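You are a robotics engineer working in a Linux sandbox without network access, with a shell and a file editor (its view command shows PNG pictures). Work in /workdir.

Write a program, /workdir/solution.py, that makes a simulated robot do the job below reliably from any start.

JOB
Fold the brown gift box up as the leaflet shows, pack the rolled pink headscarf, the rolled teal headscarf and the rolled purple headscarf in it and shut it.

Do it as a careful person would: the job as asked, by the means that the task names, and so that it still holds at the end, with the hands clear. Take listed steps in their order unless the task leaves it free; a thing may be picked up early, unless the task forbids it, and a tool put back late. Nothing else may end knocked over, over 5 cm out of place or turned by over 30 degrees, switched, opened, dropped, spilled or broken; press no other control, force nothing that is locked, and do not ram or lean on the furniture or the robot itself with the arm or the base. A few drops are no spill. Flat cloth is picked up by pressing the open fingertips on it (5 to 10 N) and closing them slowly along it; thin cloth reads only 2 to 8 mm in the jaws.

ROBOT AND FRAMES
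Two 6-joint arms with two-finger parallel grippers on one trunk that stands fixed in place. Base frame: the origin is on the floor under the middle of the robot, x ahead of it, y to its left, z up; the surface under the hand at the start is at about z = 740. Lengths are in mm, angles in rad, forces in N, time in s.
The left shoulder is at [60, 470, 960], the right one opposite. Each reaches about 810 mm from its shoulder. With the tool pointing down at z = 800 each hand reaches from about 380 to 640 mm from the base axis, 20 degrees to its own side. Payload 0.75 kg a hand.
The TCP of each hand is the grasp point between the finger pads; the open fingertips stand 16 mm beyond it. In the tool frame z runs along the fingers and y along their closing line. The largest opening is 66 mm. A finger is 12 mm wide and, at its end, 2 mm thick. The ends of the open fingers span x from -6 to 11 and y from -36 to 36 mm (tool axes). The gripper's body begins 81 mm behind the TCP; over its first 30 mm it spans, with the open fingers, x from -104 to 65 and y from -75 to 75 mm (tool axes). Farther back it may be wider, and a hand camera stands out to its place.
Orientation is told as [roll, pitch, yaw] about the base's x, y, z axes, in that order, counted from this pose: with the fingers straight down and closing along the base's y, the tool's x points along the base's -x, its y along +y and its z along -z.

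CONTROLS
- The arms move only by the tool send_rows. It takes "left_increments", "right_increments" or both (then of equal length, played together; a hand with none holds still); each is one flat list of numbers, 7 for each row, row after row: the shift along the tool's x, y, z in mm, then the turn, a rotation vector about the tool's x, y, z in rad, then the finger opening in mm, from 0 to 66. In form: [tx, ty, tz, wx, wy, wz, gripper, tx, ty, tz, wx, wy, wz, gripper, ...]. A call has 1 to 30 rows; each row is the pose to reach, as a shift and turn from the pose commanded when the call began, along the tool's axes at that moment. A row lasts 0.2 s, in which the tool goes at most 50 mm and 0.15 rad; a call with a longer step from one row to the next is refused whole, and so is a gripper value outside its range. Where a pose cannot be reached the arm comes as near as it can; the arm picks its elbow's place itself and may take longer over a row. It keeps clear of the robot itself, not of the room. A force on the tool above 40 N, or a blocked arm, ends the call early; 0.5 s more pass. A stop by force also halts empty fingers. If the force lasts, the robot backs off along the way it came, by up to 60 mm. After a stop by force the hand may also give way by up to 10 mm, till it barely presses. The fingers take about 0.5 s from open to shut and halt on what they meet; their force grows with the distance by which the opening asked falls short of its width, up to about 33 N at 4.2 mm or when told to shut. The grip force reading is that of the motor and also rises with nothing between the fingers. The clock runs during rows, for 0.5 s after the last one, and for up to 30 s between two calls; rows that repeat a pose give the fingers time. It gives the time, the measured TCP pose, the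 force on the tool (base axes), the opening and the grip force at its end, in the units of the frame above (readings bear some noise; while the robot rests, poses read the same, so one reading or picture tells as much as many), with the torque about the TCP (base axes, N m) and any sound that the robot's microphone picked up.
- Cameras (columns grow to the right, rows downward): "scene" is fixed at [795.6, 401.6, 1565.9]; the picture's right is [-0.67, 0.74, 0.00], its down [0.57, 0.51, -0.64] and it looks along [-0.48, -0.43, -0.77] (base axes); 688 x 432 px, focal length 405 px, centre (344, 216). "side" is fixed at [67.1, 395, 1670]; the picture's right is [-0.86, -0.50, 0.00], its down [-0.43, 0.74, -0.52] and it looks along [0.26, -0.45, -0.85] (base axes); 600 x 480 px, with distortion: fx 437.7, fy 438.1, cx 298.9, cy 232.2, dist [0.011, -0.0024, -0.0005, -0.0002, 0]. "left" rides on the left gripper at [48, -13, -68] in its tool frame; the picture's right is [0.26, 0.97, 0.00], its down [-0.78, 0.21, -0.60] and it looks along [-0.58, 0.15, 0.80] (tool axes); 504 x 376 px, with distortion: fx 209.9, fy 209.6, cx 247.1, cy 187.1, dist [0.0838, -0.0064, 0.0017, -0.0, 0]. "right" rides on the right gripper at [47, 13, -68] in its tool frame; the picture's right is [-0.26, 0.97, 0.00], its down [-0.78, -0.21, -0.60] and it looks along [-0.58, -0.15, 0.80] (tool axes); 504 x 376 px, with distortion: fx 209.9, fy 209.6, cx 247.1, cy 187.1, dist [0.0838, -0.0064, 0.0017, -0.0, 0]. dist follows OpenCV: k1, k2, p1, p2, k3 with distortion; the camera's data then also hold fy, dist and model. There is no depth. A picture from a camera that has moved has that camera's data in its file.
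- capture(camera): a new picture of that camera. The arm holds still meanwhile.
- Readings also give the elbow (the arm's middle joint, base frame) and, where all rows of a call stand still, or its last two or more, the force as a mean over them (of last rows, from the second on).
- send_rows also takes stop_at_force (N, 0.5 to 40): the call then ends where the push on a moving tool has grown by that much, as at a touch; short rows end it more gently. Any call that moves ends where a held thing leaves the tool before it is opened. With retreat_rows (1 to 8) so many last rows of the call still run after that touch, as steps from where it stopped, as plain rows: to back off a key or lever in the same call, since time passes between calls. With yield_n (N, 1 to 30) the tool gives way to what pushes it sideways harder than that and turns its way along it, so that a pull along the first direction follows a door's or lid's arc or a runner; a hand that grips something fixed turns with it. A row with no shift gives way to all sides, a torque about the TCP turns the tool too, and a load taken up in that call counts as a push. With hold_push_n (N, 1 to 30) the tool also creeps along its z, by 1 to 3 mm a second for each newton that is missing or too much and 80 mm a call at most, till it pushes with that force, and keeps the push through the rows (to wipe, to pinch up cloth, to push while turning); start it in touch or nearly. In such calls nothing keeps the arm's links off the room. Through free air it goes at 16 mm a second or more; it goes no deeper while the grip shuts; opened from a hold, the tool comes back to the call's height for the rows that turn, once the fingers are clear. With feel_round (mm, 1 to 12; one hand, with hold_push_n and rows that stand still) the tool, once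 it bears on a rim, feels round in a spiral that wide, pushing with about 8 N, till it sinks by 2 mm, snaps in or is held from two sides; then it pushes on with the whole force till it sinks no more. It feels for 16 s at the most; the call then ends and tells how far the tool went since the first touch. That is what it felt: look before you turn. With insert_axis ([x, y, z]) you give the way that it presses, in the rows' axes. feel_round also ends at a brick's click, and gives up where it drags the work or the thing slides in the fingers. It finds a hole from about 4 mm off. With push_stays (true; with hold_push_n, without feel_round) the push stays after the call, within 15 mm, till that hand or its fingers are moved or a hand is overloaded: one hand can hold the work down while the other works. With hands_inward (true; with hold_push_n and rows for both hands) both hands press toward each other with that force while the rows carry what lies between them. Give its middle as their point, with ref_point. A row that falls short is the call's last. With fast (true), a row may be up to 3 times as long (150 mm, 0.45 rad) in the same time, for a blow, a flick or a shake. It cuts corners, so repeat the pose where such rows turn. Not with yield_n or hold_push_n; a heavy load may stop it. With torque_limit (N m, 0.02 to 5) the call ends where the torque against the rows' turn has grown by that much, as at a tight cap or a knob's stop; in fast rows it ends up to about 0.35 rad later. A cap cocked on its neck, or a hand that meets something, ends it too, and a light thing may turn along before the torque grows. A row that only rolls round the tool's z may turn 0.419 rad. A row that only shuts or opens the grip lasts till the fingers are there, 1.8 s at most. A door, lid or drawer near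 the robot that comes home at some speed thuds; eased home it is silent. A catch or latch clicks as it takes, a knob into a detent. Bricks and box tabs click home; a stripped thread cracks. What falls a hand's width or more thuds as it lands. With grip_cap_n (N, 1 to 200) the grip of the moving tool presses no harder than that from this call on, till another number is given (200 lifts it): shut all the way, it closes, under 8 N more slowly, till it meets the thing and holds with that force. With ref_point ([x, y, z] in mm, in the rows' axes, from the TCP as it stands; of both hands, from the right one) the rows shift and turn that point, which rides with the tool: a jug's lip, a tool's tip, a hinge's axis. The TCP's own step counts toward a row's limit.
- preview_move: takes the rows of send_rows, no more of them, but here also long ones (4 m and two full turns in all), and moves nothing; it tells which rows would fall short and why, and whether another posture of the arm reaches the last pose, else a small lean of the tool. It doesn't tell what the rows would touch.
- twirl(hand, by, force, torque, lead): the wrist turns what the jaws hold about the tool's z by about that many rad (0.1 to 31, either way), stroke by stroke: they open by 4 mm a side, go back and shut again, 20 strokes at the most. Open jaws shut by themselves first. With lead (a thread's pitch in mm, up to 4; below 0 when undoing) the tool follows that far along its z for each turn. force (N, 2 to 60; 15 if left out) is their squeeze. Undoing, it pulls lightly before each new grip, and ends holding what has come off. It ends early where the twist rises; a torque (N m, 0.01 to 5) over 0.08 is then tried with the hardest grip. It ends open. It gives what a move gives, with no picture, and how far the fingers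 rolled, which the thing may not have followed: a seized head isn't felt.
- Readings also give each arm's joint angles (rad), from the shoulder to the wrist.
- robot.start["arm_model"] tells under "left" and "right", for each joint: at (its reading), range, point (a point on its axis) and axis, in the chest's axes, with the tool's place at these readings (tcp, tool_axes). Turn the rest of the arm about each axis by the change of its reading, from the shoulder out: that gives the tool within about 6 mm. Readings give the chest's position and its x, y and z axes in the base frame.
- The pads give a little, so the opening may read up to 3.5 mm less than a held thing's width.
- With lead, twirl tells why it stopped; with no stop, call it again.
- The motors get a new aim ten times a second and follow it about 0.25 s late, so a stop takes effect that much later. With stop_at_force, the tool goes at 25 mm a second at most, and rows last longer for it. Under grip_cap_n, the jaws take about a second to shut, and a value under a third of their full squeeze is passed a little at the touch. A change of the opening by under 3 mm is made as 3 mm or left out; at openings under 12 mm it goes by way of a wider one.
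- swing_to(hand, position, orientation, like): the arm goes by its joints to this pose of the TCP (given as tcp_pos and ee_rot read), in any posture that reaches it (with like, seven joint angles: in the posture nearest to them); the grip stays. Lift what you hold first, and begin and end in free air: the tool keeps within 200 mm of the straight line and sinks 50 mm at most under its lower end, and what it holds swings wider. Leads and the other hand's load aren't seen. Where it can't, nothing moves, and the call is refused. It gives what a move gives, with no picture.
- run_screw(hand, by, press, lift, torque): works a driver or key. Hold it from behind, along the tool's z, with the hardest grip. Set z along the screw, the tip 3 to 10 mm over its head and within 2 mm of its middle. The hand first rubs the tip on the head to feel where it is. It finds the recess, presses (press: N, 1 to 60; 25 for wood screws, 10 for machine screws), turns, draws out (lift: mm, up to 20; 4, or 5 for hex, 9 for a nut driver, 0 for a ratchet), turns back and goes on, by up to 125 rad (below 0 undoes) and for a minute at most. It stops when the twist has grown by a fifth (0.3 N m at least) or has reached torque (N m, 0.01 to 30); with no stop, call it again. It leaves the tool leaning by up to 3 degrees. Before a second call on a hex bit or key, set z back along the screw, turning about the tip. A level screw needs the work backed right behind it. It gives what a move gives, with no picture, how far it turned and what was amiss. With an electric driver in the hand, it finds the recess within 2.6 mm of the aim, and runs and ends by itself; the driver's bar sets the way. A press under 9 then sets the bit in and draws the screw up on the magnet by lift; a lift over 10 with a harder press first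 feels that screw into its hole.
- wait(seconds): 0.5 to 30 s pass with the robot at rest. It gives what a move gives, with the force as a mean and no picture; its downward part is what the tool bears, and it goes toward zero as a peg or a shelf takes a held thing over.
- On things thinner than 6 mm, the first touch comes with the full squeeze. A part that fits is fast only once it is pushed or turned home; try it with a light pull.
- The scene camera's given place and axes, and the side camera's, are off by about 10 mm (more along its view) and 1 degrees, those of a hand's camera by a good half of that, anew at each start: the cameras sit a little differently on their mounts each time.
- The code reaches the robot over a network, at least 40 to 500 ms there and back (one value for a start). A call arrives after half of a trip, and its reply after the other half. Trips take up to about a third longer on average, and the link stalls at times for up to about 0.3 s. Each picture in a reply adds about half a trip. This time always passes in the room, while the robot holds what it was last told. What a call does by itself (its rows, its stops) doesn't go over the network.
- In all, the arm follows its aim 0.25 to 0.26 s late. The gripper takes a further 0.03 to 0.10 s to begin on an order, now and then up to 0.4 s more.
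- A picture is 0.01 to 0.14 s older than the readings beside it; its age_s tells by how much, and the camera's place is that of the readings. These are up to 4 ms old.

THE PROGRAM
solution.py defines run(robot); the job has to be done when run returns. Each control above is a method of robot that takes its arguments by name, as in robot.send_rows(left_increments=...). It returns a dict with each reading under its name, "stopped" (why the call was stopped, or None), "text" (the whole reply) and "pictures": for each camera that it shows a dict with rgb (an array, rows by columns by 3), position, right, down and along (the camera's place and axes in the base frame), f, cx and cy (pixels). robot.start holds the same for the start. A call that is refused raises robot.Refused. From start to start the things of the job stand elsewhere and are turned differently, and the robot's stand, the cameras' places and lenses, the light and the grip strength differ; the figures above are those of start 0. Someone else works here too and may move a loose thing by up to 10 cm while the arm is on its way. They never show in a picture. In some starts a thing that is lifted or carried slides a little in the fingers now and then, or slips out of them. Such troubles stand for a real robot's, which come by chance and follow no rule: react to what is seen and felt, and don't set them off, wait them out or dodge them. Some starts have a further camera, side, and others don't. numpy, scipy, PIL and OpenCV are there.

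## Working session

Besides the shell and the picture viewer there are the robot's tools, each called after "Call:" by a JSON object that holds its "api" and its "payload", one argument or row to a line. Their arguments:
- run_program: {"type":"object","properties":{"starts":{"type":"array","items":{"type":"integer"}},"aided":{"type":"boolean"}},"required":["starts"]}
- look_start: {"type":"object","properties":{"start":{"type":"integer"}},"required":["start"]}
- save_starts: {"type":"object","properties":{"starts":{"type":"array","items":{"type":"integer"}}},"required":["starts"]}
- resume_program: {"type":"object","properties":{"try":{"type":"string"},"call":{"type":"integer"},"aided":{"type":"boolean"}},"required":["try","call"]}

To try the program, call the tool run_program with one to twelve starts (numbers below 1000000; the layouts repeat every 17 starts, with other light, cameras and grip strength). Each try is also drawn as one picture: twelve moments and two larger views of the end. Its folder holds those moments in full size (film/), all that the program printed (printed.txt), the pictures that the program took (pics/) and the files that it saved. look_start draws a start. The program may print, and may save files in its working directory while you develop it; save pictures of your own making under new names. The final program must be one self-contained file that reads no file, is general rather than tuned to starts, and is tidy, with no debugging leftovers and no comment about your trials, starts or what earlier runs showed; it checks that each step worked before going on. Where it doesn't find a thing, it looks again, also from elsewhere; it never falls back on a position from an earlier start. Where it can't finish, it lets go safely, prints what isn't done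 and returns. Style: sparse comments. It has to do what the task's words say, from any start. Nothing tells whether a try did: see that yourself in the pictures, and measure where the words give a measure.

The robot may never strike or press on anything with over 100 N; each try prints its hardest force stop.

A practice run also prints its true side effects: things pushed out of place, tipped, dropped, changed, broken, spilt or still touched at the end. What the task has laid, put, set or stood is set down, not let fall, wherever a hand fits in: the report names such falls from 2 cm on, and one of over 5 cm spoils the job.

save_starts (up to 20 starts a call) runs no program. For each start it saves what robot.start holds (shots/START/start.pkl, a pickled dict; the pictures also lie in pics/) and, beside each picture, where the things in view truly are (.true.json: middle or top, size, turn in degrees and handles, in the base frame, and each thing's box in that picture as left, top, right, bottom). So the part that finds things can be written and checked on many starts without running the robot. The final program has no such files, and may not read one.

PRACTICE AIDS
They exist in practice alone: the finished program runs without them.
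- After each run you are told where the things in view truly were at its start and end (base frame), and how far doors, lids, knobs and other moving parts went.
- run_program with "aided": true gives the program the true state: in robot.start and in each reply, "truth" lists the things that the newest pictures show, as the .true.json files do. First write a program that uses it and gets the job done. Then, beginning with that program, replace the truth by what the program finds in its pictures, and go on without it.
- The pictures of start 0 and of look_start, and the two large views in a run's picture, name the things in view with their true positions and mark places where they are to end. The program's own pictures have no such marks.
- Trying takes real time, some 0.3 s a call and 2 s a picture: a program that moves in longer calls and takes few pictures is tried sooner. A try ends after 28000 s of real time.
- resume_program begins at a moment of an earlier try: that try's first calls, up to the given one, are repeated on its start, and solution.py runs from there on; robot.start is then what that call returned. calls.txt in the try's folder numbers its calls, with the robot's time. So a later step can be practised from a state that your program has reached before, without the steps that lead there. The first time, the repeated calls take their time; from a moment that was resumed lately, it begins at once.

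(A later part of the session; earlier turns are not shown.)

```bash
cd /workdir && cat src/60_fold.py src/70_lid.py
```

```text
# ---------------------------------------------------------------- folding

class Crease:
    """A crease whose inner panel lies on the table, seen in section: u outward from it, z up from the table."""

    def __init__(self, box, name):
        _, point, out, outline = PANELS[name]
        outline = PANELS[{"top": "inner", "back": "lid"}.get(name, name)][3]
        self.out, self.along = box.way(*out, 0), box.way(out[1], -out[0], 0)
        reach = (np.array(outline) - point) @ out
        self.width = reach.max()
        rim = np.array(outline)[reach > self.width - 0.1] @ (out[1], -out[0])
        self.middle = box.at(*point, 0) + self.along * (rim.max() + rim.min()) / 2
        self.half = (rim.max() - rim.min()) / 2

    def at(self, u, z, spot):
        return self.middle + self.out * u + UP * z + self.along * spot

    def on_panel(self, angle, r, off=0.0):
        """A point r from the crease and off behind the panel's outer face."""
        c, s = np.cos(rad(angle)), np.sin(rad(angle))
        return r * c + (CARD / 2 + off) * s, CARD / 2 + r * s - (CARD / 2 + off) * c

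    def axes(self, roll, lean, flip):
        """Jaws across the crease; the wrist lies outward by roll and along the crease by lean."""
        back = np.cos(rad(lean)) * (np.cos(rad(roll)) * UP + np.sin(rad(roll)) * self.out) + np.sin(rad(lean)) * self.along
        across = np.cos(rad(roll)) * self.out - np.sin(rad(roll)) * UP
        return aim(-back, cross(across * flip, -back))


def family(name):
    return [name] + [n for child, panel in PANELS.items() if panel[0] == name for n in family(child)]


def sprung(angle):
    """Where a crease comes to rest after it was bent so far."""
    return 0.56 * angle - 2


class Folder(Looker):
    def expect(self, holder, **angles):
        shift, holder.anchor = holder.drift(), holder.tip()
        self.box = Box(self.box.x + shift[0], self.box.y + shift[1], self.box.yaw, self.box.angles | angles)

    def standing(self, but=(), box=None):
        """Points on the scarves and on the card that is off the table."""
        points = (box or self.box).points([n for n in PANELS if n not in but])
        return np.vstack([points[points[:, 2] > TABLE + 9]] + [s.points() for s in self.scarves.values() if s])

    def poke(self, hand, name, top, spot, lean, flip, width, shove=13):
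        """The outer finger's pad slides along the table into a flat panel's edge and takes it up by friction."""
        crease = Crease(self.box, name)
        R = crease.axes(np.degrees(4.5 / width), lean, flip)
        pose = lambda u, z: touch_pose(crease.at(u, z, spot), R, flip, width)
        force = lambda u, z: crease.out * u + UP * z
        rim, angles = crease.width, np.linspace(0, top, 9)
        self.go(hand, hand.solve(*pose(rim + 7, 25)), width)
        self.slide(hand, pose(rim + 6, 4), step=8)
        self.settle(hand, within=1.5)
        self.follow(hand, [pose(rim + u, 0.3) for u in (6, 6, 6, 3, 0, 0, 0, 0)],
                    push=[force(u, z) for u, z in ((0, -2), (0, -4), (0, -4), (-2, -4), (-4, -4), (-7, -4), (1 - shove, -3), (-shove, -3))])
        self.follow(hand, [pose(*crease.on_panel(a, rim, -0.5)) for a in angles],
                    push=[force(*rot_z(rad(a))[:2, :2] @ (-shove, 1 + min(a, 15) * 16 / rim)) for a in angles])
        self.debug("poked", hand, crease)
        self.unload(hand)
        u, z = crease.on_panel(top, rim)
        self.follow(hand, [pose(u + 6, z + 8)] * 2 + [pose(rim + 10, z + 8)], push=np.zeros(3))

    @staticmethod
    def sweep_poses(crease, spot, lean, flip, width, roll, end, rest, top, count):
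        """The outer finger comes down beside the raised edge, takes it up and goes on round the crease."""
        edge = lambda angle: vec(*crease.on_panel(angle, crease.width))
        under = np.clip(edge(rest)[1] - 4.5, 2, 10)
        face = under * vec(np.tan(rad(roll + 5)), 1)
        tips = [(edge(rest) - face + (11, 30), 0), (edge(rest) - face + (9, 0), 0)]
        for angle in np.linspace(rest, top, count):
            t = np.clip((angle - 40) / 45, 0, 1)
            tip = (1 - t) * (edge(angle) - face - (4, 0)) + t * vec(*crease.on_panel(angle, crease.width - 10))
            tips.append((tip, np.clip((angle - 50) / 70, 0, 1)))
        widths = [width + t * (28 - width) for _, t in tips]
        return [touch_pose(crease.at(*tip, spot), crease.axes(roll + t * (end - roll), lean, flip), flip, w)
                for (tip, t), w in zip(tips, widths)], widths

    def rest(self, name):
        return self.box.angles[name] + self.box.angles.get({"top": "inner", "back": "lid"}.get(name), 0)

    def plan_sweep(self, name, top):
        crease, options = Crease(self.box, name), []
        for hand, flip, lean, spot, (width, roll), end in product(
                self.hands, (1, -1), (0, 15, -15, 28, -28, 38, -38), (0, 0.6, -0.6), ((40, 20), (66, 20), (66, 12), (66, 6)), (12, 40)):
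            how = spot * min(crease.half, 50), lean, flip, width, roll, end
            poses, widths = self.sweep_poses(crease, *how, self.rest(name), top, 4)
            poses = [touch_pose(crease.at(crease.width, 0, how[0]), crease.axes(5, lean, flip), flip, width)] + poses
            options.append(Move(hand, poses, [width] + widths, abs(lean) / 6 + 2 * abs(spot) - roll / 6, how))
        works = self.rate(options, self.standing(family(name)))
        swept = np.vstack([self.standing(box=self.box.copy(**{name: a})) for a in (90, min(top, 160))])
        if name == "top":
            spots = [(abs(x) / 15 + (y + 102) / 4, (x, y)) for x in (-20, -10, 0, 10, 20) for y in (-95, -102)]
        elif PANELS[name][0] == "base":
            spots = [(abs(y) / 25, (x, y)) for x in (-25, 25) for y in (-45, -20, 20, 45)]
        else:
            spots = [((200 - y) / 25 if name == "flap" else abs(y - 190) / 25, (x, y)) for x in (-45, 0, 45) for y in (150, 180, 220)]
        return self.pair(works, self.holds(spots, swept, width=14 if name == "top" else 36))

    def sweep(self, name, top):
        score, work, hold = self.plan_sweep(name, top)
        hand = work.hand
        self.hold(hold, 24)
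        self.debug(f"sweep {name} {hand.name} {np.round(work.how)} {score:.0f}", hold.hand)
        if self.rest(name) < 8.5:
            self.poke(hand, name, 40, *work.how[:4])
            self.expect(hold.hand, **{name: 18})
            self.locate(name)
            if self.rest(name) < 8.5:
                raise Failed(f"the {name} stayed flat")
        crease = Crease(self.box, name)
        poses, widths = self.sweep_poses(crease, *work.how, self.rest(name), top, int(top / 9))
        self.go(hand, hand.solve(*poses[0]), widths[0])
        self.slide(hand, poses[1], step=8)
        self.settle(hand, within=1.5)
        self.follow(hand, between(poses[1], poses[2], 5))
        self.drive(hand, poses[3:], widths[3:], chunk=3, limit=26)
        self.debug("top", hand, crease)
        self.unload(hand)
        back = poses[:1:-1]
        self.follow(hand, back[:len(back) * 2 // 3])
        self.expect(hold.hand, **{name: sprung(top)})
        self.lift(hand, 45)
        self.lift(hold.hand, 25)

    def forks(self, name, spots, avoid):
        """Holds with the jaws astride a wall and the inner tip on the base."""
        crease, options = Crease(self.box, name), []
        top = crease.on_panel(self.box.angles[name], crease.width)[0] - CARD / 2
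        for hand, flip, lean, (cost, spot) in product(self.hands, (1, -1), (12, -12, 22, -22, 32, -32, 44, -44), spots):
            R = crease.axes(-4, lean, flip)
            tips = [(top, 80), (top, 38), (0, CARD)]
            poses = [touch_pose(crease.at(u, z, spot - np.tan(rad(lean)) * (CARD - z) * 0.5), R) for u, z in tips]
            options.append(Move(hand, poses, 40, cost + abs(lean) / 12))
        return self.rate(options, avoid)

    def fork(self, move, force=20):
        hand = move.hand
        self.make_room(move)
        self.go(hand, hand.solve(*move.poses[0]), 44)
        down = between(*move.poses[:2], 12) + between(move.poses[1], raised(move.poses[2], 5), 6)
        self.follow(hand, down, np.interp(np.arange(len(down)), [0, len(down) - 5, len(down) - 1], [44, 44, 16]))
        self.follow(hand, [raised(move.poses[2], 1)] * 2, 7)
        hand.holding = self.press(hand, -UP * force)
        hand.anchor = hand.tip()

    def unfork(self, move):
        self.unload(move.hand)
        self.follow(move.hand, [move.hand.pose()] * 2, 20, np.zeros(3))
        self.follow(move.hand, between(move.poses[2], move.poses[1], 8) + move.poses[:1], 44)

    def ear_poses(self, name, R, angles):
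        side, (_, y), (_, out), outline = PANELS[name]
        touches = []
        for angle in angles:
            box = self.box.copy(**{name: angle, side: 87})
            F, t = box.frames()[name]
            touches.append(backed(touch_pose(F @ vec(np.sign(outline[0][0]) * 126, y + out * 34, 0) + t, R), box, name))
        return zip(*touches)

    def plan_ear(self, name, top):
        options, side, first = [], PANELS[name][0], self.box.angles[name] - 22
        for hand, lean, way, yaw in product(self.hands, (0, 15, 28, 42), (-45, -20, 0, 20, 45), range(0, 360, 90)):
            if lean or not way:
                back = rot_z(hand.side * rad(90 - way))[:, 0]
                R = aim(-UP * np.cos(rad(lean)) - back * np.sin(rad(lean)), rot_z(rad(yaw) + self.box.yaw)[:, 0])
                poses, depths = self.ear_poses(name, R, np.linspace(first, top, 4))
                options.append(Move(hand, [raised(poses[0], 30), *poses], 0, max(depths) / 4 + lean / 20, R))
        avoid = self.standing([side, name])
        works = self.rate(options, avoid)
        away = np.sign(Crease(self.box, side).along @ self.box.way(0, -PANELS[name][1][1], 0))
        return self.pair(works, self.forks(side, [(0, 5 * away), (2, 20 * away), (2, -10 * away)], avoid))

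    def ear(self, name, top):
        score, work, hold = self.plan_ear(name, top)
        first = self.box.angles[name] - 22
        hand, (poses, _) = work.hand, self.ear_poses(name, work.how, np.linspace(first, top, 17))
        self.fork(hold)
        self.debug(f"ear {name} {hand.name} {score:.0f}", hold.hand)
        self.go(hand, hand.solve(*work.poses[0]), 0)
        self.slide(hand, poses[0], step=10)
        self.settle(hand, within=2)
        self.follow(hand, poses[:8])
        self.drive(hand, poses[8:], chunk=3, limit=14)
        self.debug(f"top {work.how[:, 2]} {work.cost:.1f}", hand)
        self.unload(hand)
        self.follow(hand, poses[:6:-1])
        self.expect(hold.hand, **{name: sprung(top) - 4})
        self.lift(hand, 40)
        self.unfork(hold)

    def raise_poses(self, spot, lean, flip, count):
        """The outer finger slides in under the front wall and stands it up."""
        crease, rest = Crease(self.box, "front"), self.box.angles["front"]
        start = vec(*crease.on_panel(rest, 38, 4))
        start[1] = max(start[1], 4)
        tips = [start + (50, 42), start + (12, 0), start] + [crease.on_panel(a, 37) for a in np.linspace(rest + 5, 89, count)]
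        return [touch_pose(crease.at(*tip, spot), crease.axes(48, lean, flip), flip, 66) for tip in tips]

    def roll_poses(self, spot, lean, flip, angles):
        """With the outer finger on the front wall, the inner one takes the inner wall over and down."""
        crease, poses, widths = Crease(self.box, "front"), [], []
        for rolled in angles:
            F, t = self.box.copy(front=89, top=min(rolled, 90), inner=max(rolled - 90, 0)).frames()["inner"]
            point = F @ vec(0, -126.3 - 33, 0) + t - crease.middle
            tip = vec(point @ crease.out, point[2])
            u, z = crease.on_panel(89, 36) - tip
            roll = np.clip(np.degrees(np.arctan2(-z, u)), -8, 50)
            widths.append(u / np.cos(rad(roll)) + 0.06 * (roll < -7) * (50 - tip[1]))
            poses.append(touch_pose(crease.at(*tip, spot), crease.axes(roll, lean, flip), -flip, widths[-1]))
        return poses, widths

    def pry(self, hand, spot, lean, flip):
        """The outer fingertip wedges the front wall up at the creased wall top."""
        crease = Crease(self.box, "front")
        pose = lambda u, z: touch_pose(crease.at(u, z, spot), crease.axes(45, lean, flip), flip, 66)
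        force = lambda u, z: crease.out * u + UP * z
        self.go(hand, hand.solve(*pose(98, 46)), 66)
        self.slide(hand, pose(56, 5), step=10)
        self.settle(hand, within=1.5)
        self.follow(hand, [pose(u, 1.5) for u in (56, 56, 53, 50, 50, 50)], push=[force(u, -2) for u in (0, 0, -2, -5, -9, -10)])
        angles = np.linspace(0, 45, 9)
        arc = [pose(*crease.on_panel(a, 50, -1.5)) for a in angles]
        self.follow(hand, arc, push=[force(*rot_z(rad(a))[:2, :2] @ (-10, min(7, a / 2))) for a in angles])
        self.debug("pried", hand, crease)
        self.unload(hand)
        self.follow(hand, [arc[5], pose(52, 20), pose(60, 20)], push=np.zeros(3))

    def plan_roll(self):
        options = []
        for flip, lean, spot in product((1, -1), (0, 12, -12), (0, 20, -20)):
            poses, widths = self.roll_poses(spot, lean, flip, (60, 100, 140, 180))
            poses = self.raise_poses(spot, lean, flip, 2) + poses
            options.append(Move(self.right, poses, [66] * 5 + widths, abs(lean) / 6 + abs(spot) / 10, (spot, lean, flip)))
        standing = self.standing(family("front"))
        holds = self.holds([((45 - y) / 15, (0, y)) for y in (25, 45)], standing, [self.left])
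        return self.pair(self.rate(options, standing), holds)

    def roll(self):
        """Stands the front wall up, and rolls the inner wall over the ears until its tabs click."""
        score, work, hold = self.plan_roll()
        hand = work.hand
        self.hold(hold, 26)
        if self.box.angles["front"] < 15:
            self.pry(hand, *work.how)
            self.expect(hold.hand, front=27)
            self.locate("front")
            if self.box.angles["front"] < 15:
                raise Failed("the front wall stayed flat")
        poses = self.raise_poses(*work.how, 9)
        self.go(hand, hand.solve(*poses[0]), 66)
        self.slide(hand, poses[1], step=8)
        self.settle(hand, within=1.5)
        self.slide(hand, poses[2], step=5)
        self.debug(f"roll {np.round(work.how)} {score:.0f}", hand)
        # Easing off once lets the ears spring out from under the inner wall.
        angles = 48, 54, 60, 66, 72, 78, 84, 90, 80, 70, 60, 70, 78, 86, 92, 98, 105, 112, 120, 128, 136, 143, 150
        if not (self.drive(hand, poses[3:]) and self.drive(hand, *self.roll_poses(*work.how, angles))):
            raise Failed("the inner wall jammed")
        self.debug("rolled", hand, Crease(self.box, "front"))
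        self.lock(hand, *work.how)
        self.expect(hold.hand, front=90, top=82, inner=98, **{n: 90 for n in PANELS if "side" in n or "front ear" in n})
        self.lift(hand, 70)
        self.lift(hold.hand, 25)

    def lock(self, hand, spot, lean, flip):
        """Squeezes the inner wall against the front wall and presses its tabs into the slots."""
        crease, drift = Crease(self.box, "front"), self.other(hand).drift()
        pose = lambda u, z, roll, width: touch_pose(crease.at(u, z, spot), crease.axes(roll, lean, flip), -flip, width)
        moved = lambda *how: [(p + drift, R) for p, R in [pose(*how)] * 4]
        self.heard = ""
        for u, z, roll, width, grip in ((-23, 17, -10, 28, 27), (-25, 11, -12, 32, 30), (-26, 5, -14, 35, 32)):
            self.drive(hand, [pose(u, z, roll, width)] * 2, grip)
        hand.load = np.zeros(6)
        self.follow(hand, moved(-22, 5, -14, 31), 0, push=np.zeros(3))
        self.debug("squeezed", hand, crease)
        for roll, down in ((-8, 0), (-8, 12), (-14, 18), (-14, 22), (-10, 0), (-17, 22)):
            if self.heard.count("click") < 2:
                self.follow(hand, moved(-8, 5, roll, 10), push=-UP * down)
                self.debug(f"down {down} " + self.heard, hand, crease)
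        self.unload(hand)
        self.follow(hand, [hand.pose()] * 3, 40, push=np.zeros(3))


# ---------------------------------------------------------------- the lid

def on_card(box, name, x, y, R, finger=0, width=0.0):
    """The pose in which a fingertip touches a panel's outer face."""
    F, t = box.frames()[name]
    return backed(touch_pose(F @ vec(x, y, 0) + t, R, finger, width), box, name, width)[0]


class Closer(Folder):
    def swung(self, angle):
        """The box with its lid turned by so much from flat: the back wall goes first."""
        back = min(max(0.6 * angle, angle - 9), 90)
        return self.box.copy(back=back, lid=angle - back)

    def lid_poses(self, lean, flip, angles):
        """One finger pushes the lid over; at the last the other one backs the back wall."""
        crease, poses = Crease(self.box, "back"), []
        widths = np.interp(angles, (100, 120, 148, 155), (6, 66, 66, 52.5))
        for angle, width in zip(angles, widths):
            R = crease.axes(np.interp(angle, (30, 100, 140, 155, 180), (55, 48, 35, 33, 9)), lean, flip)
            reach = np.interp(angle, (50, 95, 125, 140), (124, 110, 62, 48))
            poses.append(on_card(self.swung(angle), "lid", 0, 119.5 + reach, R, -flip, width))
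        return poses, widths

    def lid_moves(self, angles):
        return [Move(self.left, *self.lid_poses(*how, angles), abs(how[0]) / 4, how) for how in product((0, 10, -10, -20), (1, -1))]

    def wing_poses(self, R, angles):
        poses = []
        for angle in angles:
            F, t = self.swung(angle).frames()["wing-"]
            turned = turn(self.box.way(rad(angle) * 0.45, 0, 0)) @ R
            poses.append((F @ vec(-92 - 25, 210, CARD) + t - turned @ vec(TIP_X, 0, TIP_Z), turned))
        return poses

    def hoist(self, R):
        """Takes the lid up by its near wing, so far that fingers fit under it afterwards."""
        hand, poses = self.left, self.wing_poses(R, np.arange(0, 57, 4))
        self.go(hand, hand.solve(*raised(poses[0], 40)), 30)
        self.slide(hand, poses[0], step=8)
        self.settle(hand, within=1.5)
        self.follow(hand, poses[:1] * 4, 1)
        self.debug("gripped", hand)
        self.drive(hand, poses, chunk=5, limit=14)
        self.debug("hoisted", hand, None, ("scene",))
        self.unload(hand)
        self.follow(hand, poses[:6:-1])
        self.follow(hand, poses[7:8] * 3, 30)
        self.lift(hand, 50)

    def push_lid(self, how, top):
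        hand, rest = self.left, self.rest("back")
        poses, widths = self.lid_poses(*how, np.linspace(rest - 3, top, int((top - rest) / 5) + 2))
        start = poses[0][0] + self.box.way(0, 28, 0), poses[0][1]
        self.go(hand, hand.solve(*start), widths[0])
        self.slide(hand, poses[0], step=8)
        self.drive(hand, poses, widths, chunk=4, limit=18)
        return poses

    def plan_back(self):
        swept = np.vstack([self.standing(box=self.swung(a)) for a in (0, 50, 80, 100)])
        holds = self.holds([((30 - y) / 15, (x, y)) for x in (0, 30) for y in (-10, 10, 30)], swept, [self.right])
        grips = []
        for lean, flip in product((10, 20, 28), (1, -1)):
            R = self.box.R @ aim((0, -np.sin(rad(lean)), -np.cos(rad(lean))), (0, flip, 0))
            grips.append(Move(self.left, self.wing_poses(R, (0, 30, 56)), 30, abs(lean - 20) / 5, R))
        score, grip, hold = self.pair(self.rate(grips, self.standing(family("back"))), holds)
        other, work, _ = self.pair(self.rate(self.lid_moves((20, 50, 100)), self.standing(family("back"))), [hold])
        return min(score, other), grip, work, hold

    def raise_back(self):
        score, grip, work, hold = self.plan_back()
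        self.hold(hold, 16)
        self.debug(f"back {score:.0f} {grip.how[:, 2]} {work.how} {hold.how[0]} {hold.how[1][:, 2]}", hold.hand)
        if self.rest("back") < 12:
            self.hoist(grip.how)
            self.expect(hold.hand, back=18, lid=3)
            self.locate("lid")
            if self.rest("back") < 12:
                raise Failed("the lid stayed flat")
        poses = self.push_lid(work.how, 101)
        self.debug("up", self.left, None, ("scene",))
        self.unload(self.left)
        self.follow(self.left, [pose for pose, a in zip(poses[::-1], range(12))])
        self.slide(self.left, (self.left.pose()[0] + self.box.way(0, 35, 0), self.left.pose()[1]), step=10)
        self.expect(hold.hand, back=36, lid=2)
        self.lift(hold.hand, 25)

    def plan_close(self):
        swept = np.vstack([self.standing(family("front"), self.swung(a)) for a in (100, 125, 140)])
        works = self.rate(self.lid_moves((45, 90, 130, 155, 168)), self.standing(family("back") + family("front")))
        holds = self.holds([(0, (0, -68.5))], swept, [self.right], width=0, height=52)
        return self.pair(works, [m for m in holds if m.how[1][2, 2] > -0.7])

    def nudge(self, hand, way, step=8):
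        p, R = hand.pose()
        self.slide(hand, (p + self.box.way(*way), R), step=step)

    def tuck(self, how, R):
        """While the left hand bears the lid down, the right one bends the flap in behind the front wall."""
        left, right = self.hands
        rest = self.box.angles["flap"]
        flap = lambda lid, angle: on_card(self.swung(lid).copy(flap=angle), "flap", 0, 252.7 + 24, R)
        self.slide(right, (flap(155, rest)[0] + self.box.way(0, -25, 15), R), step=10)
        self.slide(right, flap(155, rest), step=6)
        for lid, angle in [(155, a) for a in np.linspace(rest + 10, 102, 5)] + [(158, 102), (161, 102), (164, 102), (167, 100)]:
            goals = {left: self.joints(left, self.lid_poses(*how, (lid,))[0]), right: self.joints(right, [flap(lid, angle)])}
            if None in goals.values():
                raise Failed("the flap is out of reach")
            force = self.box.way(0, 6 * (angle - rest) / (102 - rest), 0)
            for _ in range(3):
                self.play({h: [(path[0], h.grip)] for h, path in goals.items()}, {left: -force, right: force})
                for h in self.hands:
                    miss = self.miss(h)
                    h.load = h.load + 0.6 * (h.goal - h.q) * np.clip(miss - 1.5, 0, 10) / (miss + 1e-6)
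                if max(map(self.miss, self.hands)) < 3 or max(np.linalg.norm(h.force) for h in self.hands) > 14:
                    break
        self.debug(f"tucked L{left.force}", right, None, ("scene", "right"))
        self.unload(right)
        self.unload(left)
        self.play({h: [(h.goal, h.grip)] for h in self.hands}, {left: -UP * 4, right: np.zeros(3)})
        self.nudge(right, (0, -30, 15))

    def close(self):
        left, right = self.hands
        score, work, hold = self.plan_close()
        R = hold.how[1]
        self.hold(hold, 20)
        self.debug(f"close {score:.0f} {work.how} {R[:, 2]}", right)
        self.push_lid(work.how, 100)
        self.drive(left, *self.lid_poses(*work.how, range(105, 141, 5)), chunk=4, limit=12)
        self.debug("140", left, None, ("scene", "right"))
        self.expect(right)
        self.lift(right, 8)
        self.nudge(right, (0, -45, 35), 10)
        self.drive(left, *self.lid_poses(*work.how, (145, 148, 151, 155)), chunk=4, limit=12)
        self.tuck(work.how, R)
        self.debug("off", left, None, ("scene", "right"))
        poses = [on_card(self.swung(a), "lid", 0, 240, R) for a in (167, 171, 175, 178, 180, 180.5)]
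        self.slide(right, raised(poses[0], 15), step=10)
        self.drive(right, poses, chunk=2, limit=16)
        self.debug("pressed", right, None, ("scene", "right"))
        self.box = self.box.copy(back=89, lid=91, flap=88)
        self.unload(left)
        self.nudge(left, (0, 20, 50))
        self.lift(right, 60)
```

```bash
cd /workdir && cat src/80_pack.py src/90_job.py
```

```text
# ---------------------------------------------------------------- the scarves

SLOTS = -53.0, 53.0, 0.0


def grasp_pose(scarf, lean, roll, flip, floor=0.0):
    """Jaws across a roll; the wrist lies along it by lean and across it by roll."""
    across, along, _ = rot_z(scarf.yaw).T
    lean, roll = rad(lean), rad(roll)
    back = np.cos(lean) * (np.cos(roll) * UP + np.sin(roll) * across) + np.sin(lean) * along
    R = aim(-back, cross((np.cos(roll) * across - np.sin(roll) * UP) * flip, -back))
    tips = 3.5 + 5 * abs(np.sin(lean)) + 31 * abs(np.sin(roll))
    return scarf.middle + UP * floor + R @ (-TIP_X, 0, (Scarf.HEIGHT / 2 - tips) / back[2] - TIP_Z), R


class Packer(Closer):
    def in_box(self, scarf):
        """A roll's points in the box's own frame."""
        return (scarf.points() - self.box.at(0, 0, 0)) @ self.box.R

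    def floor(self, scarf):
        return CARD * (np.linalg.norm(self.box.points() - scarf.middle, axis=1).min() < 16)

    def packed(self, name):
        if not self.scarves.get(name):
            return False
        x, y, _ = self.in_box(self.scarves[name]).T
        return np.abs(x).max() < 85 and -56 < y.min() and y.max() < 70

    def seek(self, name):
        """Looks for a roll: over the box and both halves of the table, then with the fixed cameras."""
        self.scarves[name] = None
        for _ in range(2):
            for views in (lambda: self.overview(self.right), lambda: self.overview(self.left), self.top_views, self.fixed_views):
                if scarf := find_scarf(views(), name):
                    self.scarves[name] = scarf
                    return
        raise Failed(f"the {name} headscarf is not in sight")

    def top_views(self):
        point = self.box.at(0, 5, 15)
        for hand in (self.right, self.left):
            way = self.box.yaw - hand.side * np.pi / 2
            choices = [look_pose(hand, point + 25 * rot_z(way)[:, 0], slanted(way, rad(tilt)), -rot_z(way)[:, 0], distance)
                       for tilt in (8, 16, 26) for distance in (230, 280)]
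            if view := self.look(hand, choices):
                return [view]
        return []

    def plan_carry(self, name, targets):
        """The best grasp that takes a roll to one of the targets (cost, roll as it is to lie)."""
        scarf, options = self.scarves[name], []
        others = [s.points() for n, s in self.scarves.items() if s and n != name]
        avoid = np.vstack([p[p[:, 2] > TABLE + 9] for p in [self.box.points()] + others])
        floor = self.floor(scarf)
        for hand, *how in product(self.hands, (0, 12, -12, 24, -24, 36, -36), (0, 7, -7, 14, -14), (1, -1)):
            take = grasp_pose(scarf, *how, floor)
            options.append(Move(hand, [raised(take, 90), take], 56, abs(how[0]) / 8 + abs(how[1]) / 2.5, how))
        best = -99, None, None
        for take in self.rate(options, avoid)[:40]:
            if worth(take.room) - take.cost < best[0]:
                break
            puts = []
            for (cost, target), half in product(targets, (0, np.pi)):
                put = grasp_pose(Scarf(target.x, target.y, target.yaw + half), *take.how, self.floor(target) + 1)
                puts.append(Move(take.hand, [raised(put, 80), put], 44, cost, target))
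            for put in self.rate(puts, avoid, card=lambda gap: 12 + gap)[:1]:
                if (score := worth(min(take.room, put.room)) - take.cost - put.cost) > best[0]:
                    best = score, take, put
        if not best[1]:
            raise Failed(f"no grasp for the {name} headscarf")
        return best

    def carry(self, name, targets):
        for _ in range(5):
            if not self.scarves.get(name):
                self.seek(name)
            known, (_, take, put) = self.scarves[name], self.plan_carry(name, targets)
            hand = take.hand
            self.make_room(take)
            self.go(hand, hand.solve(*take.poses[0]), 66)
            self.play({hand: [(hand.goal, 66)] * 2})
            seen = self.scarves[name] = find_scarf([self.picture(hand)], name)
            if seen and np.linalg.norm(seen.middle - known.middle) < 12 and abs(wrap(seen.yaw - known.yaw, np.pi)) < 0.2:
                break
        else:
            raise Failed(f"the {name} headscarf keeps moving")
        seen.yaw = known.yaw + wrap(seen.yaw - known.yaw, np.pi)
        pose = grasp_pose(seen, *take.how, self.floor(seen))
        self.slide(hand, raised(pose, 32), 58 if self.floor(seen) else 64, step=15)
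        self.settle(hand, within=2)
        self.slide(hand, pose, step=6)
        self.follow(hand, [pose] * 6, 0, grip_cap_n=14)
        self.debug(f"grasp {name} {hand.name} {take.how}", hand)
        self.scarves[name], hand.laden = None, True
        self.slide(hand, raised(pose, 8), step=4)
        self.still_held(hand)
        self.slide(hand, raised(pose, 40), step=10)
        self.still_held(hand)
        self.make_room(put)
        self.go(hand, hand.solve(*put.poses[0]))
        self.settle(hand, within=2)
        self.still_held(hand)
        self.debug("carried", hand)
        self.slide(hand, raised(put.poses[1], 30), step=12)
        self.settle(hand, within=2)
        self.slide(hand, put.poses[1], step=5)
        self.debug("put", hand)
        self.follow(hand, put.poses[1:] * 3, 47, grip_cap_n=200)
        self.scarves[name], hand.laden = put.how, False
        self.slide(hand, put.poses[0], step=10)
        self.follow(hand, put.poses[:1] * 3, 66)
        self.scarves[name] = find_scarf([self.picture(hand)], name)

    def still_held(self, hand):
        if hand.width < 18:
            self.play({hand: [(hand.goal, 66)] * 2}, grip_cap_n=200)
            hand.laden = False
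            raise Failed("the headscarf is not in the fingers")

    def set_aside(self, name, taken):
        """Lays a roll on the nearest bare piece of table that is well clear of the given points."""
        scarf, spots = self.scarves[name], []
        taken = np.vstack([taken, self.box.points()] + [s.points() for n, s in self.scarves.items() if s and n != name])
        near = cKDTree(taken[:, :2])
        for x, y, yaw in product(range(300, 541, 30), range(-520, 521, 20), (0, np.pi / 2)):
            spot = Scarf(x, y, yaw)
            points = spot.points()
            if (near.query(points[:, :2])[0].min() > 45 and self.leaflet_gap(points) > 70
                    and self.on_table(spot.at(Scarf.SKIN * (2, 1.4, 0)))):
                spots.append((np.linalg.norm(spot.middle - scarf.middle) / 40 + abs(x - 390) / 60, spot))
        self.carry(name, sorted(spots, key=lambda s: s[0])[:12])

    def pack(self, name):
        others = [self.in_box(s)[:, 0].mean() for n, s in self.scarves.items() if n != name and self.packed(n)]
        free = [x for x in SLOTS if all(abs(x - other) > 27 for other in others)] or [0.0]
        targets = [(6 * (x == 0), Scarf(*self.box.at(x, 5, 0)[:2], self.box.yaw)) for x in free]
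        if not self.scarves.get(name):
            self.seek(name)
        try:
            self.plan_carry(name, targets)
        except Failed:
            self.set_aside(name, self.scarves[name].points())
        self.carry(name, targets)
        self.look_inside()

    def look_inside(self):
        views = self.top_views()
        for name, known in self.scarves.items():
            seen = find_scarf(views, name)
            if seen or known and np.linalg.norm(self.in_box(known).mean(0)) < 90:
                self.scarves[name] = seen


# ---------------------------------------------------------------- the job

@dataclass
class Step:
    title: str
    panel: str
    plan: Callable
    act: Callable
    done: Callable
    zone: tuple
    enough: float
    wish: tuple = (396, -25)

    def area(self, box):
        """Points on the piece of table that the hands work over."""
        x0, x1, y0, y1 = self.zone
        return box.at(np.array(list(product(np.linspace(x0, x1, 9), np.linspace(y0, y1, 9), (0,)))))


class Job(Packer):
    def steps(self):
        def crease(title, name, top, least, *where, plan=self.plan_sweep, act=self.sweep):
            return Step(title, name, lambda: plan(name, top), lambda: act(name, top), lambda: self.rest(name) > least, *where)

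        def ear(title, name, zone):
            return crease(title, name, 158, 68, zone, 3, plan=self.plan_ear, act=self.ear)

        def scarf(name):
            return Step(f"packing the {name} headscarf", "base", None, lambda: self.pack(name), lambda: self.packed(name), None, 0)

        angle = lambda name: self.box.angles[name]
        return [
            crease("raising the far side", "side+", 151, 76, (-40, 185, -70, 70), 6, (370, -25)),
            crease("raising the near side", "side-", 151, 76, (-185, 40, -70, 70), 6),
            ear("folding in the far front ear", "front ear+", (-40, 125, -150, 20)),
            ear("folding in the far back ear", "back ear+", (-40, 125, -20, 150)),
            ear("folding in the near front ear", "front ear-", (-165, 40, -150, 20)),
            ear("folding in the near back ear", "back ear-", (-165, 40, -20, 150)),
            crease("creasing the wall top", "top", 108, 45, (-70, 70, -240, 0), -1),
            Step("rolling the front wall in", "front", self.plan_roll, self.roll,
                 lambda: angle("front") > 80 and angle("top") + angle("inner") > 160, (-70, 70, -290, 50), 2),
            crease("folding in the far wing", "wing+", 176, 80, (-40, 172, 160, 240), 6, (385, -60)),
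            crease("folding in the near wing", "wing-", 176, 80, (-175, 40, 160, 240), 6, (396, -60)),
            crease("creasing the flap", "flap", 98, 36, (-70, 70, 150, 350), 6, (390, -60)),
            Step("raising the back wall", "lid", self.plan_back, self.raise_back, lambda: self.rest("back") > 28,
                 (-150, 130, -180, 310), 7, (380, -60)),
            *map(scarf, HUES),
            Step("shutting the lid", "lid", None, self.close, lambda: angle("back") > 80 and self.rest("back") > 174, None, 0),
        ]

    def borne(self, step, box):
        """Whether the table lies under the base, and under the fingers that are to take a panel up."""
        points = box.points(["base", step.panel])
        return self.on_table(points[points[:, 2] < TABLE + 9] - (10, 0, 0))

    def rim_free(self, name, box):
        if "side" not in name and "wing" not in name:
            return True
        crease = Crease(box, name)
        rim = np.array([crease.at(crease.width, 0, 0.6 * side * min(crease.half, 50)) for side in (-1, 1)])
        return any(p[0] > 234 and self.leaflet_gap(p[None] + 30 * crease.out) > 0 for p in rim)

    def merit(self, step, box):
        """How well a step can be done with the box in some place, if the scarves are out of the way."""
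        known, self.box, self.scarves = (self.box, self.scarves), box, {}
        try:
            return step.plan()[0] - 10 * (not self.borne(step, box))
        except Failed:
            return -20
        finally:
            self.box, self.scarves = known

    def best_place(self, step):
        places = []
        for x, y, yaw in product(range(272, 441, 6), range(-145, 176, 20), range(-24, 25, 4)):
            cost = np.linalg.norm((x - step.wish[0], 0.35 * (y - step.wish[1]), 2.5 * yaw))
            places.append((cost + 0.1 * np.hypot(x - self.box.x, y - self.box.y), x, y, rad(yaw)))
        tried = []
        for cost, *place in sorted(places):
            box = Box(*place, self.box.angles)
            if (self.rim_free(step.panel, box) and self.leaflet_gap(box.points()) > 6 and self.borne(step, box)
                    and all(np.linalg.norm((place - vec(b.x, b.y, b.yaw)) * (1, 0.35, 140)) > 7 + len(tried) / 2 for _, b in tried)):
                tried.append((self.merit(step, box) - cost / 60, box))
                if tried[-1][0] > step.enough + 1 or len(tried) > 24:
                    break
        return max(tried, key=lambda t: t[0], default=(-20, None))

    def clear(self, points):
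        """Moves the scarves that lie near the points out of all the steps' way."""
        near = cKDTree(points[:, :2])
        for name, scarf in self.scarves.items():
            if scarf and near.query(scarf.points()[:, :2])[0].min() < 22:
                later = [s.area(Box(*s.wish, 0)) for s in self.steps() if s.zone and not s.done()]
                self.set_aside(name, np.vstack([points] + later))

    def place(self, step):
        """Drags the box to where both hands have room for a step."""
        for attempt in range(3):
            merit = self.merit(step, self.box)
            if merit >= step.enough - attempt:
                break
            better, target = self.best_place(step)
            if better < merit + 0.5 + attempt:
                break
            track = self.track(target)
            self.clear(np.vstack([b.points() for b in track[::3] + track[-1:]]))
            self.drag(track, self.standing())
            self.locate("base")
        self.clear(step.area(self.box))

    def work(self, step):
        for _ in range(5):
            try:
                if step.plan:
                    self.place(step)
                step.act()
            except Failed as trouble:
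                print(f"{step.title}: {trouble}")
                self.withdraw()
            self.locate(step.panel)
            if step.done():
                return
        raise Failed("five attempts failed")
```

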